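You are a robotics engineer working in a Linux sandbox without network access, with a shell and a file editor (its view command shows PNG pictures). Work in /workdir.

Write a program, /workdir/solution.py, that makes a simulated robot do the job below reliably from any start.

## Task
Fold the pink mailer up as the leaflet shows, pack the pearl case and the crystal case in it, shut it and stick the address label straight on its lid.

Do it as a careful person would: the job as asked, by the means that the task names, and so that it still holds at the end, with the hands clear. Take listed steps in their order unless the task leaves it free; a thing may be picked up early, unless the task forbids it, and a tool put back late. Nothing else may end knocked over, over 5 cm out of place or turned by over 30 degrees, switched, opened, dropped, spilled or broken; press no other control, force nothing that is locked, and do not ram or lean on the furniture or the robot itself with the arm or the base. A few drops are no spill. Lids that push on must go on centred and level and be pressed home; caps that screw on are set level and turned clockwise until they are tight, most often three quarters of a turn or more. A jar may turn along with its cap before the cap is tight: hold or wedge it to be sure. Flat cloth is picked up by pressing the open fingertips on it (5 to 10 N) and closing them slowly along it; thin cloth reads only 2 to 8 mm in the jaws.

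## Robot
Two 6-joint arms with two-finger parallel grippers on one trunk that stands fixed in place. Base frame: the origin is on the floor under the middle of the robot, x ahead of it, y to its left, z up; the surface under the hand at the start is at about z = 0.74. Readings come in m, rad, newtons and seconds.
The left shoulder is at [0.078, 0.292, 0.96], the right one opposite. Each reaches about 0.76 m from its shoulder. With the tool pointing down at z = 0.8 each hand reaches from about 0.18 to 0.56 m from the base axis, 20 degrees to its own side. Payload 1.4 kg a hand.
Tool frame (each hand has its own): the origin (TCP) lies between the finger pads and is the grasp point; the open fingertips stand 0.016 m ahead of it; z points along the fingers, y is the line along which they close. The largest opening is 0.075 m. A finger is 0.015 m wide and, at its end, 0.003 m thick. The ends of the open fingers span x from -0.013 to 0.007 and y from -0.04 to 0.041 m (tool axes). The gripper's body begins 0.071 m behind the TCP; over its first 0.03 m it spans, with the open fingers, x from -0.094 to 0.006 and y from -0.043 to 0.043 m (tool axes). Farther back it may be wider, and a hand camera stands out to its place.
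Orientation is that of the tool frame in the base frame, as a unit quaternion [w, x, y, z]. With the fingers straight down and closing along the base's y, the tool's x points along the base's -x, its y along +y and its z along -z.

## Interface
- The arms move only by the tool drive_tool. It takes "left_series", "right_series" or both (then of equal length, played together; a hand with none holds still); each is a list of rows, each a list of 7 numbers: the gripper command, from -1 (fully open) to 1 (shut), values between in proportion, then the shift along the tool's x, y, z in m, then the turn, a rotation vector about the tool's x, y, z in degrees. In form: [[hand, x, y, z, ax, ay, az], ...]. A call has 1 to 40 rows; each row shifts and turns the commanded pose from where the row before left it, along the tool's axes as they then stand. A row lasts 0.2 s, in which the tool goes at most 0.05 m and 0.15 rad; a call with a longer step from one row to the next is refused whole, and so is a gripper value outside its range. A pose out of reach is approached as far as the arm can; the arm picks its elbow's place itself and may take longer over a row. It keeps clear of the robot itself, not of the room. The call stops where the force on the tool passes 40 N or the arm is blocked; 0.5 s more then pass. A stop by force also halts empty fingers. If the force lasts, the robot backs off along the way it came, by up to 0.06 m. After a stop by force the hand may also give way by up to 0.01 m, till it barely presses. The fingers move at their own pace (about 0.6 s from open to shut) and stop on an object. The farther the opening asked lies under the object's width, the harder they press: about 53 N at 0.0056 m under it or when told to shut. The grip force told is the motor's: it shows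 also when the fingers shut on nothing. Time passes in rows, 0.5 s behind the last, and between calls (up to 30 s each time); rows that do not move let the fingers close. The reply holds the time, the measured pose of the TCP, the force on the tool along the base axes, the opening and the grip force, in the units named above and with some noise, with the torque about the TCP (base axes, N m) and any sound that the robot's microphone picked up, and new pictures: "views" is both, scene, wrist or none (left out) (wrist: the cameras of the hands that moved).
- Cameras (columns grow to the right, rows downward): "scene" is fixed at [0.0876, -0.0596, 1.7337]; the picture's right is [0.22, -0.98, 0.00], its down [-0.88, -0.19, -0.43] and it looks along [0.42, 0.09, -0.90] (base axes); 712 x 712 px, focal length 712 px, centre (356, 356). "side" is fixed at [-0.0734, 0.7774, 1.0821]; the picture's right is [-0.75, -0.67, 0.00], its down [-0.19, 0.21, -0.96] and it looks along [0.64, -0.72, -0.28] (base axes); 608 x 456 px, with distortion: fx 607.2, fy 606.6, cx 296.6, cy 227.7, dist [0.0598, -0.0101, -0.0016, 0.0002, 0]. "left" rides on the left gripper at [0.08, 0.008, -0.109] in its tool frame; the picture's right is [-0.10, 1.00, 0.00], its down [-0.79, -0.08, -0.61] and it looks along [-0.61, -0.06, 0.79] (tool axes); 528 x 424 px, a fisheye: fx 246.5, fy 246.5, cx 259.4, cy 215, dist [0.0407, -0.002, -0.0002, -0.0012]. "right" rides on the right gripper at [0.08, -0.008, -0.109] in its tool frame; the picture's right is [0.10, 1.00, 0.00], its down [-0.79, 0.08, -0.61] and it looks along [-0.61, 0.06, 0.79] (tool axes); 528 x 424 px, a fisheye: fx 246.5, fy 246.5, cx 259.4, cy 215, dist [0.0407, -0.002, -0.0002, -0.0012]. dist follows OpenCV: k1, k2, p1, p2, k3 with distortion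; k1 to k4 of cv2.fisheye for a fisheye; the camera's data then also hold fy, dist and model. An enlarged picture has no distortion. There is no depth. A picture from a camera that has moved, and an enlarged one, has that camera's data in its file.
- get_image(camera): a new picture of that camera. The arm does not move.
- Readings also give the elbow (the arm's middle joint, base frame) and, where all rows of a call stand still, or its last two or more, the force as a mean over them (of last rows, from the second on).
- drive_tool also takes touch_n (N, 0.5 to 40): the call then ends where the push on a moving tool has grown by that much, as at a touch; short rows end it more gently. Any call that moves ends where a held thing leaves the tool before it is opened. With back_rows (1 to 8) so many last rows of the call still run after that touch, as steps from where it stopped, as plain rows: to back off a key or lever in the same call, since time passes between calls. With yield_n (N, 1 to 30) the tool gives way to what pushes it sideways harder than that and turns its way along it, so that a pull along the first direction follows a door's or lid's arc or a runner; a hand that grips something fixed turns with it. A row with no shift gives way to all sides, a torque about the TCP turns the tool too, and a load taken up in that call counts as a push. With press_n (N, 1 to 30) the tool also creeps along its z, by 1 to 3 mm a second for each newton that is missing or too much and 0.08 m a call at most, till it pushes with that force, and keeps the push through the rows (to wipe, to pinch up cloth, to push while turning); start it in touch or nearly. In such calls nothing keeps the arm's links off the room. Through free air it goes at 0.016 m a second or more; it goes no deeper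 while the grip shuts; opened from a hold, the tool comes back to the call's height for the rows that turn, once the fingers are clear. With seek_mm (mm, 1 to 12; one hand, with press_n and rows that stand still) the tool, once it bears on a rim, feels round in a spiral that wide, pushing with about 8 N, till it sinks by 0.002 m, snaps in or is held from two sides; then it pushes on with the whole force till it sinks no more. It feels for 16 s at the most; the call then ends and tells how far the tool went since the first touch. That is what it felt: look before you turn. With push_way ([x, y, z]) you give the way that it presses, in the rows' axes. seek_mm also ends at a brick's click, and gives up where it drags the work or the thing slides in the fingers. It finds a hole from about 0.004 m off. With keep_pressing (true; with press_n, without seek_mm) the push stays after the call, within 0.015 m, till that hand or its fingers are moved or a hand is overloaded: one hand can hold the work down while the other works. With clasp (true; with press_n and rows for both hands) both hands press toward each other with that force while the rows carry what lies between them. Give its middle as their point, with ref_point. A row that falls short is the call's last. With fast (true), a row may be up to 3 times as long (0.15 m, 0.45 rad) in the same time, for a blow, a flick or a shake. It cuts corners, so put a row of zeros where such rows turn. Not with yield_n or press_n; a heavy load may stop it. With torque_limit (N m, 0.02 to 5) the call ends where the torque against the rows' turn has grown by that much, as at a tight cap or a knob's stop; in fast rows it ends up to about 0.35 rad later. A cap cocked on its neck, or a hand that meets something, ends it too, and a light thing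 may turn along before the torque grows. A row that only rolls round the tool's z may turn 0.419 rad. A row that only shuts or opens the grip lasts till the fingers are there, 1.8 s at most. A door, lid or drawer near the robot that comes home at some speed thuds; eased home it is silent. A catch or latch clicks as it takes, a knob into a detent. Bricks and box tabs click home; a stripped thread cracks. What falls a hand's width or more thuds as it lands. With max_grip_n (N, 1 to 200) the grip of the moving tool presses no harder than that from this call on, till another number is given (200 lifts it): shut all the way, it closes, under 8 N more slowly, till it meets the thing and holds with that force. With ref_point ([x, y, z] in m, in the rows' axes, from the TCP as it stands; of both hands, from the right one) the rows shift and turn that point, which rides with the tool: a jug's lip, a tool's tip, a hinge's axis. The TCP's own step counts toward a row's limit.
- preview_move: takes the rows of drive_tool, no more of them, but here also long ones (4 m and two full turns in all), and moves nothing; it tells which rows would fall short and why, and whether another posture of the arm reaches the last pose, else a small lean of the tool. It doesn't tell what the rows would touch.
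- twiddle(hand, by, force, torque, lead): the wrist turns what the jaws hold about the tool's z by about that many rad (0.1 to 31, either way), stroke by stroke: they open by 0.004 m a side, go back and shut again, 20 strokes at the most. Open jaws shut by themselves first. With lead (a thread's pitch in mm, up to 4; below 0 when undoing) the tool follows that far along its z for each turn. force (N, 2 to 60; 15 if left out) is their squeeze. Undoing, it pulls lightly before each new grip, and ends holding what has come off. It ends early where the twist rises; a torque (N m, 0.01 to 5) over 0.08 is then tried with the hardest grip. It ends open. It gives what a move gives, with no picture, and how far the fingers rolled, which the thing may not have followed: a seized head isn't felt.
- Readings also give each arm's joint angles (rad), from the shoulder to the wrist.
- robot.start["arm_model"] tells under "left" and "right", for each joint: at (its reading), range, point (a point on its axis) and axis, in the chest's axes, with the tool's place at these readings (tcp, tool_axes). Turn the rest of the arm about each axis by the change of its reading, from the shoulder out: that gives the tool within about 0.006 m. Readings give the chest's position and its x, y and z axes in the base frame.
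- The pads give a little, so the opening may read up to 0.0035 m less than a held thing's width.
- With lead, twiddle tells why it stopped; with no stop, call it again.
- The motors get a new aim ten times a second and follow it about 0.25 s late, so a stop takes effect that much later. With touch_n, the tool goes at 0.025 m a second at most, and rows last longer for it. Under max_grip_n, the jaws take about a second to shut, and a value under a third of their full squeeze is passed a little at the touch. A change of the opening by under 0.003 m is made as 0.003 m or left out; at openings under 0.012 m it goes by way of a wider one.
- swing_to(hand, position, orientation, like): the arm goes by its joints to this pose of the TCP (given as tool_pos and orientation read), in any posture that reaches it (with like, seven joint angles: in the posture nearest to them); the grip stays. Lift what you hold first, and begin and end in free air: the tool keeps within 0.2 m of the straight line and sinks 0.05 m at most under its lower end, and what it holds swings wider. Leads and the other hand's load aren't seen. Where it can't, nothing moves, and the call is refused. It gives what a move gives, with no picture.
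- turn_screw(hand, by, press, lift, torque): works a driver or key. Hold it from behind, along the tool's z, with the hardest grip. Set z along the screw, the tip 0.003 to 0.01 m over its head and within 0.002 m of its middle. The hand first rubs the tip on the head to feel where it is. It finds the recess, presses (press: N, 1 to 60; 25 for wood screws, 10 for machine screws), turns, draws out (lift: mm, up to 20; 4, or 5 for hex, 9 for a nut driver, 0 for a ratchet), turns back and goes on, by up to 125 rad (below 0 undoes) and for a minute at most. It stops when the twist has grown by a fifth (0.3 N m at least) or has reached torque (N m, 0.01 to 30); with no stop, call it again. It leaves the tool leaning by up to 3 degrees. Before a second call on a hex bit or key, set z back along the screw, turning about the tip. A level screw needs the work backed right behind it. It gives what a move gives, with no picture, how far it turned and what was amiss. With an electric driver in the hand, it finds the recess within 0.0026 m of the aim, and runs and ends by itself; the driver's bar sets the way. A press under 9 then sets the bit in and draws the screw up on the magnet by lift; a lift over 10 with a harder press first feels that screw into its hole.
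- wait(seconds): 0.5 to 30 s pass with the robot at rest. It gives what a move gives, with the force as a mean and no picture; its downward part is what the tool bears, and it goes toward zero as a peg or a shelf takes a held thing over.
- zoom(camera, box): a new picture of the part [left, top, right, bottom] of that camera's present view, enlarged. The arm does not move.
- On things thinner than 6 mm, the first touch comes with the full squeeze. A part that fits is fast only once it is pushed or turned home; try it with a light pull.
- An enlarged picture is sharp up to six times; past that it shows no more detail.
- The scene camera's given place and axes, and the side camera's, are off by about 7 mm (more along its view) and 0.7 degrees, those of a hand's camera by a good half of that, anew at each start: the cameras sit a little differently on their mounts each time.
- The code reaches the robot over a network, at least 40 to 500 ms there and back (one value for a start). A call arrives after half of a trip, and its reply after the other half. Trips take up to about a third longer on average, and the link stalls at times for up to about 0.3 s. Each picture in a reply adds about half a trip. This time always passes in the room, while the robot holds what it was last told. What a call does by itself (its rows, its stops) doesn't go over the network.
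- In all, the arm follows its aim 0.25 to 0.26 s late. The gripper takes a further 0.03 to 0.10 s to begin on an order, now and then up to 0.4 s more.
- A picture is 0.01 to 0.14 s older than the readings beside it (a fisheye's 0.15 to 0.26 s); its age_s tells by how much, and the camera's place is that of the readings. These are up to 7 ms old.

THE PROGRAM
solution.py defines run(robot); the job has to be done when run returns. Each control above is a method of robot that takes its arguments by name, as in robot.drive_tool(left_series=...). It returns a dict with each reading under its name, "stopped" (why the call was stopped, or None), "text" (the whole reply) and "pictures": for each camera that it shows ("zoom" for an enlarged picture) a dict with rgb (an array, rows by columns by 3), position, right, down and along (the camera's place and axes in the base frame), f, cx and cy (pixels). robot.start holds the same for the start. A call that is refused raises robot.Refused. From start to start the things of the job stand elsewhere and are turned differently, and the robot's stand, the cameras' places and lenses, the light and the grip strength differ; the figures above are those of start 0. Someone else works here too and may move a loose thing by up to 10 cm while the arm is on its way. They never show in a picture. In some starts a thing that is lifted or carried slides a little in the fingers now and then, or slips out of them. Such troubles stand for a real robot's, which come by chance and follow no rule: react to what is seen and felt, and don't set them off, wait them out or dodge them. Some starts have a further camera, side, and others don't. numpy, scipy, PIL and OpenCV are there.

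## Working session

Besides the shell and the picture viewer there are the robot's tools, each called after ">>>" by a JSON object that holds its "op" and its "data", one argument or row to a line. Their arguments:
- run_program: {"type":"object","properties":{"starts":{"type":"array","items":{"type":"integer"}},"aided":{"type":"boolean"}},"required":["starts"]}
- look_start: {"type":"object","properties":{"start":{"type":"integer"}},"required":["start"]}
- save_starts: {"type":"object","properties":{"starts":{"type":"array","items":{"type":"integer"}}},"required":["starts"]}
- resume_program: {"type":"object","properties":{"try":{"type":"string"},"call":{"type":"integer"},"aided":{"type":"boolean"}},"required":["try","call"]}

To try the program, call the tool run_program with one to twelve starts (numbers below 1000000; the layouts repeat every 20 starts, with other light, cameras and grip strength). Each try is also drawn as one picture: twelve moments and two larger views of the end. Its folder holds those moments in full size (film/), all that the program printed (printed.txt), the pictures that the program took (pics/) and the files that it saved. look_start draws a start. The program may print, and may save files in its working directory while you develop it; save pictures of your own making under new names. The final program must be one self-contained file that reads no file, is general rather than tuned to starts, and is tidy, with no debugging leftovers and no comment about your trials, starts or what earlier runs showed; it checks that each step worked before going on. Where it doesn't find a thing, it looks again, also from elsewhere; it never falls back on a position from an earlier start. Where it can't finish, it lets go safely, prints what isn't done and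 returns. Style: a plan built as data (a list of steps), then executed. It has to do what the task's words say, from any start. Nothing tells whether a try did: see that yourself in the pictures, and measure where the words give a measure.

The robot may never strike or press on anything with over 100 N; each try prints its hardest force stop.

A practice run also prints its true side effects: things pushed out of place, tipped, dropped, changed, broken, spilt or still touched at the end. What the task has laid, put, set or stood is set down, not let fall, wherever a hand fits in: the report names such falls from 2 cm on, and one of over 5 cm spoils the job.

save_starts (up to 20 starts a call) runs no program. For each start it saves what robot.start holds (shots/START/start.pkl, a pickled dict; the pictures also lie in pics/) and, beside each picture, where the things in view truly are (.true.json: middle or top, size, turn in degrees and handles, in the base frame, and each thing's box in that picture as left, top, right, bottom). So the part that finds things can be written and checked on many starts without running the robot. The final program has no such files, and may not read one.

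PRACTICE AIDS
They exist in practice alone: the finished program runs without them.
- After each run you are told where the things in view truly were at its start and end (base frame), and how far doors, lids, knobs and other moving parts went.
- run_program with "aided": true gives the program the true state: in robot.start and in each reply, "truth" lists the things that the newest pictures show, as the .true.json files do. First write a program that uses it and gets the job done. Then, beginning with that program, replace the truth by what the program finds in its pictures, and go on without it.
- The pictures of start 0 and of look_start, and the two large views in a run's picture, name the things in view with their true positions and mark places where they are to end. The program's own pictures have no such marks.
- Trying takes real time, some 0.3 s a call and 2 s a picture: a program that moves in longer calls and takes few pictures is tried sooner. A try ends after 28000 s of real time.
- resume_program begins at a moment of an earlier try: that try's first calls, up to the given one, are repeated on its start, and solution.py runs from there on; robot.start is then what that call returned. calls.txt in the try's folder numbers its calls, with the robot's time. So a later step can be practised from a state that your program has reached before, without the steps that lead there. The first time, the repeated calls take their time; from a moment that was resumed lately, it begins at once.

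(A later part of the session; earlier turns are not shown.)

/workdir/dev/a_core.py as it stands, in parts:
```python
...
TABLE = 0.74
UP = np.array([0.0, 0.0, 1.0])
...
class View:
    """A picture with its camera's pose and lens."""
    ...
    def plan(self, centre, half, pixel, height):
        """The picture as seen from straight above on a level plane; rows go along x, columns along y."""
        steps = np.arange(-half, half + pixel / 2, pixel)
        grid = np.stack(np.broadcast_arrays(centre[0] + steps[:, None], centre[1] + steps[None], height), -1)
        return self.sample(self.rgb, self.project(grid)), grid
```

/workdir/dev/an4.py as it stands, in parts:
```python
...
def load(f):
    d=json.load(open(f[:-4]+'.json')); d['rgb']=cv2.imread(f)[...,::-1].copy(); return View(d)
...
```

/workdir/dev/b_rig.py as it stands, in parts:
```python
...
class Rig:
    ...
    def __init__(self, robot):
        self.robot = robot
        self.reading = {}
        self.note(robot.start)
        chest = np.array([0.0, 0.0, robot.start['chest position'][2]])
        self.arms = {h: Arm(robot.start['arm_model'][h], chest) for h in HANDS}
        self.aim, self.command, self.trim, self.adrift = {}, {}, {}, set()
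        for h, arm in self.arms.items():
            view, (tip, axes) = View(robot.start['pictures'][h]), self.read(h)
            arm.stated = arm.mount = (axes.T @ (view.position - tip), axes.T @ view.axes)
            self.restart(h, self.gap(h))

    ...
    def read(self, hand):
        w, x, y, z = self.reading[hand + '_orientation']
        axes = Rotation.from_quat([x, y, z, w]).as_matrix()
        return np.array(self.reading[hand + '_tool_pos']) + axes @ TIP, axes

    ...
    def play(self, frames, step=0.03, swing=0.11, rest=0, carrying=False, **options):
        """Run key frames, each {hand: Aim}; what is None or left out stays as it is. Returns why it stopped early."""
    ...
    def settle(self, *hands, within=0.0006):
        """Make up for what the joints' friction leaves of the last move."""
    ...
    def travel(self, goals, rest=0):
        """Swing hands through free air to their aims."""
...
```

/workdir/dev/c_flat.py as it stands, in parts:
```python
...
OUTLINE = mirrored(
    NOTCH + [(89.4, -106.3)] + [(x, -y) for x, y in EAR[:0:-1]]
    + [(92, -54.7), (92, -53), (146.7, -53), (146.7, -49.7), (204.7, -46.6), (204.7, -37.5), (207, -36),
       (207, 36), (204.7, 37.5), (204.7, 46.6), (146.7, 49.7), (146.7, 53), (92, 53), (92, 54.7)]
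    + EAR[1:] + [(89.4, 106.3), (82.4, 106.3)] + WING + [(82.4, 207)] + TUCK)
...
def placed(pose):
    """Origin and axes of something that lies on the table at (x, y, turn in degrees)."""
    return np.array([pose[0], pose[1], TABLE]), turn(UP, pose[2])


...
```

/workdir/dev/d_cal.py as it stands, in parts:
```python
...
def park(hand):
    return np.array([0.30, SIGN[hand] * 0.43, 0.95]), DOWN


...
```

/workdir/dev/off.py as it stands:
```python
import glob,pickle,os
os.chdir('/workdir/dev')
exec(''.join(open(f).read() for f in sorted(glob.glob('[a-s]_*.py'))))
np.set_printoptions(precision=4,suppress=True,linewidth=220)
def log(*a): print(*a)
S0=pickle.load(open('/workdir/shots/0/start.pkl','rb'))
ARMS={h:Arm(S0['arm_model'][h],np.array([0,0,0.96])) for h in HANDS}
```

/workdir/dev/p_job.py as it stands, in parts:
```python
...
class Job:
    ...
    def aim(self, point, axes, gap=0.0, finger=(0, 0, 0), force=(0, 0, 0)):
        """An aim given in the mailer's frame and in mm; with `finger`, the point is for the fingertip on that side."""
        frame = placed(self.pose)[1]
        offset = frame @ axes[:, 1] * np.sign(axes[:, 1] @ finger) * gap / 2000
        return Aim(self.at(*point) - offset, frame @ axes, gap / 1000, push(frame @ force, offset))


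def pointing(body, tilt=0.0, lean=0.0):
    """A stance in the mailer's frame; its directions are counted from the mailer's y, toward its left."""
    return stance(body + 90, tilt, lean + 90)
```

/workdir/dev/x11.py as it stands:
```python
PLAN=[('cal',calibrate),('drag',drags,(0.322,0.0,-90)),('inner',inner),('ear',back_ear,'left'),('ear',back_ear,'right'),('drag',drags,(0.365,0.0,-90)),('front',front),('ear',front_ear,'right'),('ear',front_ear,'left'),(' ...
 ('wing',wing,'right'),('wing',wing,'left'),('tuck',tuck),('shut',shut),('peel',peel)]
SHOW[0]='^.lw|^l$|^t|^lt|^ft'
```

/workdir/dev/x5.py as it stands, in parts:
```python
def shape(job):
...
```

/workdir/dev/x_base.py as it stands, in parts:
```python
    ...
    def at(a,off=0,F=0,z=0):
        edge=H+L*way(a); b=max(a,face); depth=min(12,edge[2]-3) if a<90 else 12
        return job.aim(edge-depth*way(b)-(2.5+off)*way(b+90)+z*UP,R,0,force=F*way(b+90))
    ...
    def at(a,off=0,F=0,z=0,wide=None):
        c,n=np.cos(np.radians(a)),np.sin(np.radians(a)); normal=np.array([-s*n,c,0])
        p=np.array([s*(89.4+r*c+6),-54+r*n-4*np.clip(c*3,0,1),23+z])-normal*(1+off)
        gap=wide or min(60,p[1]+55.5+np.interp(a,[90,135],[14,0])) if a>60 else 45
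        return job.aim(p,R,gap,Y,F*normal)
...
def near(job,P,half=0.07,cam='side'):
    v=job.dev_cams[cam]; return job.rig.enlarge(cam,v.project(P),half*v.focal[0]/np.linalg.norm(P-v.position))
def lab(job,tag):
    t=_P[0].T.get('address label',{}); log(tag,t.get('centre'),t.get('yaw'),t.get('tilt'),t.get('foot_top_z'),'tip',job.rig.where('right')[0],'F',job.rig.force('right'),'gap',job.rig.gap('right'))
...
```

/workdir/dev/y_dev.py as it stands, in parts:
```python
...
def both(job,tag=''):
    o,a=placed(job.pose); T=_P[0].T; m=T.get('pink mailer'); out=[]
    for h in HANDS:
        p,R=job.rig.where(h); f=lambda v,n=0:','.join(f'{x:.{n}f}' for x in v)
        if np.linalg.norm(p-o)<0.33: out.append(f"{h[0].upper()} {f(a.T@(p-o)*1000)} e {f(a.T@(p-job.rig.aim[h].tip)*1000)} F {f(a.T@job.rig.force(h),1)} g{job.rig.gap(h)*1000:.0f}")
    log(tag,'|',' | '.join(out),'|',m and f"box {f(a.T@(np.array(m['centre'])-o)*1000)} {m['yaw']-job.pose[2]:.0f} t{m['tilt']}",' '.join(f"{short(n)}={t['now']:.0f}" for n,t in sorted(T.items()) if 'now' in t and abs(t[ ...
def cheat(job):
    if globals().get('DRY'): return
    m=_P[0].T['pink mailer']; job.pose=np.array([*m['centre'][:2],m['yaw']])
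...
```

View /workdir/view/m.png

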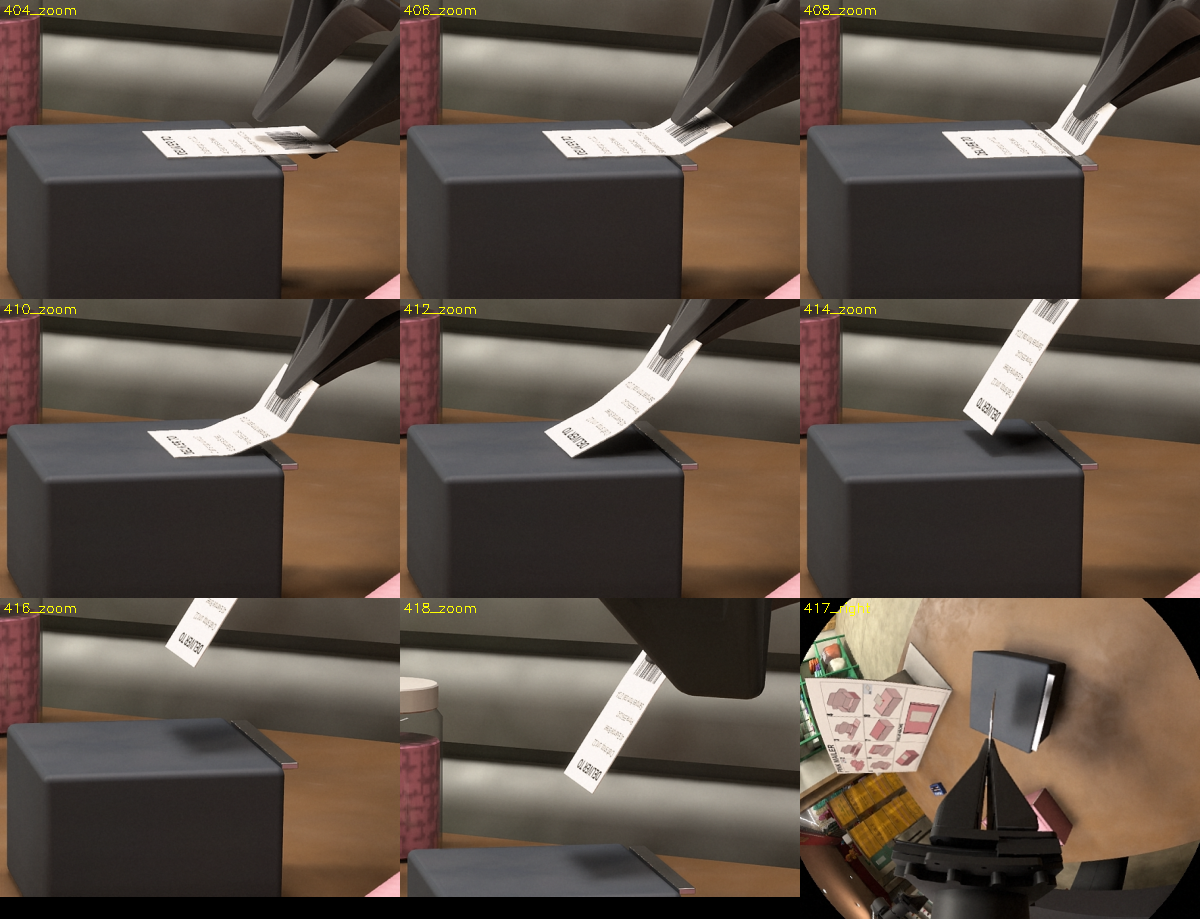

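```bash
cd /workdir/dev && cat >> x_base.py <<'E'
def stick(job,T=50):
    rig=job.rig; h='right'; R=pointing(90,T,180); top=54.5; x=20; P=job.at(x,0,55); cheat(job)
    def A(a,g=0,dy=0,dz=0): return {h:job.aim((x,42-59.5*np.cos(np.radians(a))+dy,top+59.5*np.sin(np.radians(a))+dz),R,g,-Y)}
    def go(tag,*fr,**kw): rig.play(fr,step=0.005,rest=2,**kw); lab(job,tag); near(job,P,0.08)
    rig.travel(A(93-T,dz=45)); rig.play([A(93-T,dz=8)],rest=1); rig.settle(h); lab(job,'over')
    go('touch',A(90-T)); go('lay',*[A(a) for a in np.linspace(90-T,5,8)])
    L=lambda y,z,F=0:{'left':job.aim((x,y,top+z),pointing(-90,30,90),0,force=-F*UP)}
    rig.travel(L(22,60)); rig.play([L(22,6)],rest=1); go('pressed',L(22,0),L(22,0,5))
    go('open',A(5,10)|{'rows':3}); go('out',A(5,10,-12,1),A(5,10,-30,1)); go('away',A(5,10,-45,10),A(5,10,-45,60))
    rig.travel({h:park(h)}); rig.play([L(22,0),L(22,8)])
    D=lambda y,z,F=0:{'left':job.aim((x,y,top+z),pointing(0),36,force=-F*UP)}
    rig.play([D(34,15)])
    for y in (34,18,2,-14,-30): rig.play([D(y,8),D(y,0),D(y,0,6)|{'rows':2},{'rows':2},D(y,0),D(y,8)],step=0.01); lab(job,'dab')
    rig.play([D(-30,70)]); rig.travel({'left':park('left')}); near(job,P,0.08); near(job,P,0.12,'scene'); lab(job,'end'); both(job)
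E
sed -i "s/('peel',peel)/('peel',peel),('stick',stick)/" x11.py && ./bld -r 056 19 x_base.py x11.py && ./dry
```

```text
resume: try 056_start15 call 353
built 62928
dry ok
```

>>> {"op": "resume_program", "data": {
  "try": "056_start15",
  "call": 353,
  "aided": true
}}

```text
start 15: the program ran to its end; ended at 936 s after 19 calls; force stops 0; side effects: parcel label is still touched; picture: runs/057_start15/film.png
truly, at the start (base frame, m): pink mailer middle [0.354, 0.019, 0.741], turned -81.0 degrees; pearl case middle [0.572, 0.284, 0.748], turned 77.0 degrees; pink mailer inside top [0.358, 0.019, 0.742], turned -81.0 degrees; crystal case middle [0.456, 0.288, 0.748], turned 117.0 degrees; address label middle [0.562, -0.215, 0.815], turned -54.0 degrees; pink mailer right front ear middle [0.294, -0.104, 0.741], turned to -0.0 degrees (shut 90.0, open 0.0); pink mailer right outer wall middle [0.372, -0.1, 0.741], turned to -0.0 degrees (shut 90.0, open 0.0); pink mailer right wall top middle [0.377, -0.129, 0.741], turned to 0.0 degrees (shut 90.0, open 0.0); pink mailer right inner wall middle [0.382, -0.158, 0.741], turned to 0.0 degrees (shut 90.0, open 0.0); pink mailer front wall middle [0.276, 0.006, 0.741], turned to 0.0 degrees (shut 90.0, open 0.0); pink mailer right back ear middle [0.448, -0.08, 0.741], turned to 0.0 degrees (shut 90.0, open 0.0); pink mailer back wall middle [0.433, 0.031, 0.741], turned to -0.0 degrees (shut 90.0, open 0.0); pink mailer left inner wall middle [0.327, 0.196, 0.741], turned to 0.0 degrees (shut 90.0, open 0.0); pink mailer left wall top middle [0.331, 0.166, 0.741], turned to 0.0 degrees (shut 90.0, open 0.0); pink mailer left outer wall middle [0.336, 0.137, 0.741], turned to -0.0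 degrees (shut 90.0, open 0.0); pink mailer right lid wing middle [0.527, -0.058, 0.741], turned to 0.0 degrees (shut 90.0, open 0.0)
truly, at the end (base frame, m): pink mailer middle [0.383, -0.009, 0.741], turned -89.0 degrees; pearl case middle [0.572, 0.284, 0.748], turned 77.0 degrees; crystal case middle [0.456, 0.288, 0.748], turned 117.0 degrees; address label middle [0.392, -0.024, 0.796], turned -88.0 degrees; pink mailer lid middle [0.384, -0.009, 0.794], turned to 91.5 degrees (shut 90.0, open 0.0); pink mailer back wall middle [0.435, -0.008, 0.769], turned to 91.0 degrees (shut 90.0, open 0.0); pink mailer right wall top middle [0.385, -0.098, 0.796], turned to 89.1 degrees (shut 90.0, open 0.0); pink mailer right lid wing middle [0.385, -0.09, 0.774], turned to 92.2 degrees (shut 90.0, open 0.0); pink mailer tuck flap middle [0.333, -0.01, 0.767], turned to 88.0 degrees (shut 90.0, open 0.0); pink mailer right inner wall middle [0.385, -0.095, 0.769], turned to 90.2 degrees (shut 90.0, open 0.0); pink mailer front wall middle [0.331, -0.01, 0.768], turned to 89.3 degrees (shut 90.0, open 0.0); pink mailer right outer wall middle [0.385, -0.101, 0.769], turned to 89.5 degrees (shut 90.0, open 0.0); pink mailer left lid wing middle [0.382, 0.074, 0.774], turned to 89.4 degrees (shut 90.0, open 0.0); pink mailer left wall top middle [0.381, 0.081, 0.796], turned to 88.2 degrees (shut 90.0, open 0.0); pink mailer left outer wall middle [0.381, 0.084, 0.769], turned to 89.5 degrees (shut 90.0, open 0.0); pink mailer left front ear middle [0.352, 0.08, 0.767], turned to 89.5 degrees (shut 90.0, open 0.0)
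truly, parts that move: pink mailer right front ear turns from 90 (shut) to 0 (open) degrees: -0 at the start, -0 to -0 on the way, -0 at the end; pink mailer right outer wall turns from 90 (shut) to 0 (open) degrees: -0 at the start, -0 to 89.5 on the way, 89.5 at the end; pink mailer right wall top turns from 90 (shut) to 0 (open) degrees: 0 at the start, 0 to 89.2 on the way, 89.1 at the end; pink mailer right inner wall turns from 90 (shut) to 0 (open) degrees: 0 at the start, 0 to 90.2 on the way, 90.2 at the end; pink mailer front wall turns from 90 (shut) to 0 (open) degrees: 0 at the start, 0 to 89.3 on the way, 89.3 at the end; pink mailer right back ear turns from 90 (shut) to 0 (open) degrees: 0 at the start, 0 to 0 on the way, 0 at the end; pink mailer back wall turns from 90 (shut) to 0 (open) degrees: -0 at the start, -0 to 91.3 on the way, 91 at the end; pink mailer left inner wall turns from 90 (shut) to 0 (open) degrees: 0 at the start, 0 to 91.1 on the way, 91.1 at the end
```

```bash
cd /workdir/dev && W=260 ./lg | cut -c1-200; ./mont - 3 400 zoom
```

```text
/workdir/runs/057_start15
[353] === step 19 stick
[357] over [0.402, -0.022, 0.827] -88.0 44 [0.799, 0.854] tip [ 0.383  -0.0265  0.8431] F [0.  0.3 0.9] gap 0.0005
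[358] touch [0.404, -0.023, 0.82] -88.0 36 [0.796, 0.844] tip [ 0.3817 -0.0267  0.833 ] F [0.5 0.4 0.9] gap 0.0005
[360] lay [0.395, -0.023, 0.804] -88.0 3 [0.795, 0.812] tip [ 0.3682 -0.0275  0.8019] F [-0.2 -0.5  0.5] gap 0.0005
[364] pressed [0.395, -0.024, 0.803] -88.0 2 [0.795, 0.812] tip [ 0.3681 -0.0286  0.8016] F [ 0.1 -0.5  1.3] gap 0.0005
[366] open [0.394, -0.024, 0.802] -88.0 2 [0.795, 0.809] tip [ 0.3707 -0.0278  0.8031] F [ 0.4 -1.1 -0.7] gap 0.0104
[368] out [0.392, -0.024, 0.796] -88.0 2 [0.795, 0.798] tip [ 0.3403 -0.0274  0.804 ] F [-0.2  0.  -1. ] gap 0.0104
[370] away [0.392, -0.024, 0.796] -88.0 2 [0.795, 0.798] tip [ 0.3255 -0.0271  0.8623] F [-0.1  0.3 -0.3] gap 0.0104
[372]   !! ['right hand out of reach, approached as far as the arm can: row 4 (row 4: the arm would meet the other arm; short by 0.02 m and 0.07 rad)']
[372] Traceback , line 348, in travel < , line 965, in stick < , line 774, in run <run_path>.Trouble: a hand was held up on its way: fell short
/workdir/runs/057_start15 7
```

View /workdir/view/m.png

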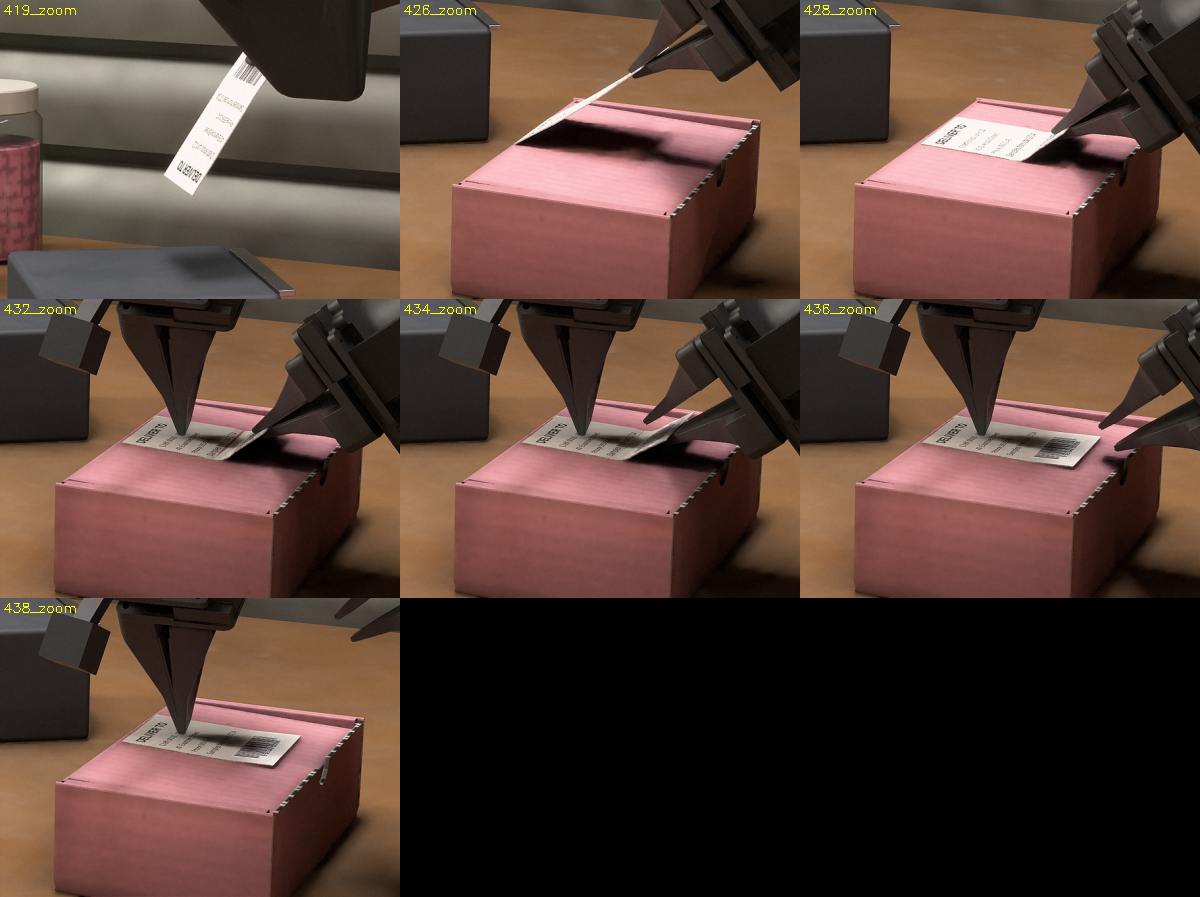

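```bash
cd /workdir/dev && cat > t_map.py <<'E'
exec(open('off.py').read())
ims=[]
for i in range(20):
    S=pickle.load(open(f'/workdir/shots/{i}/start.pkl','rb')); v=View(S['pictures']['scene'])
    px=0.0035; plan,grid=v.plan((0.45,0),0.6,px,TABLE); im=np.ascontiguousarray(plan[::-1,::-1,::-1])
    n=im.shape[0]; P=lambda p:np.round(np.c_[(0.6-p[:,1])/px,(1.05-p[:,0])/px]).astype(np.int32)
    for xb,col in((0.365,(0,255,0)),):
        o,a=placed((xb,0,-90)); cv2.polylines(im,[P(o[:2]+OUTLINE@a[:2,:2].T)],True,col,1)
    cv2.polylines(im,[P(np.array([[.17,-.43],[.17,.43]]))],False,(0,0,255),1)
    im=im[40:290]; cv2.putText(im,str(i),(4,16),0,0.6,(0,255,255),2); ims.append(im)
cv2.imwrite('/workdir/view/m.png',np.vstack([np.hstack(ims[i:i+4]) for i in range(0,20,4)]))
E
python3 t_map.py
```

```text
(no output)
```

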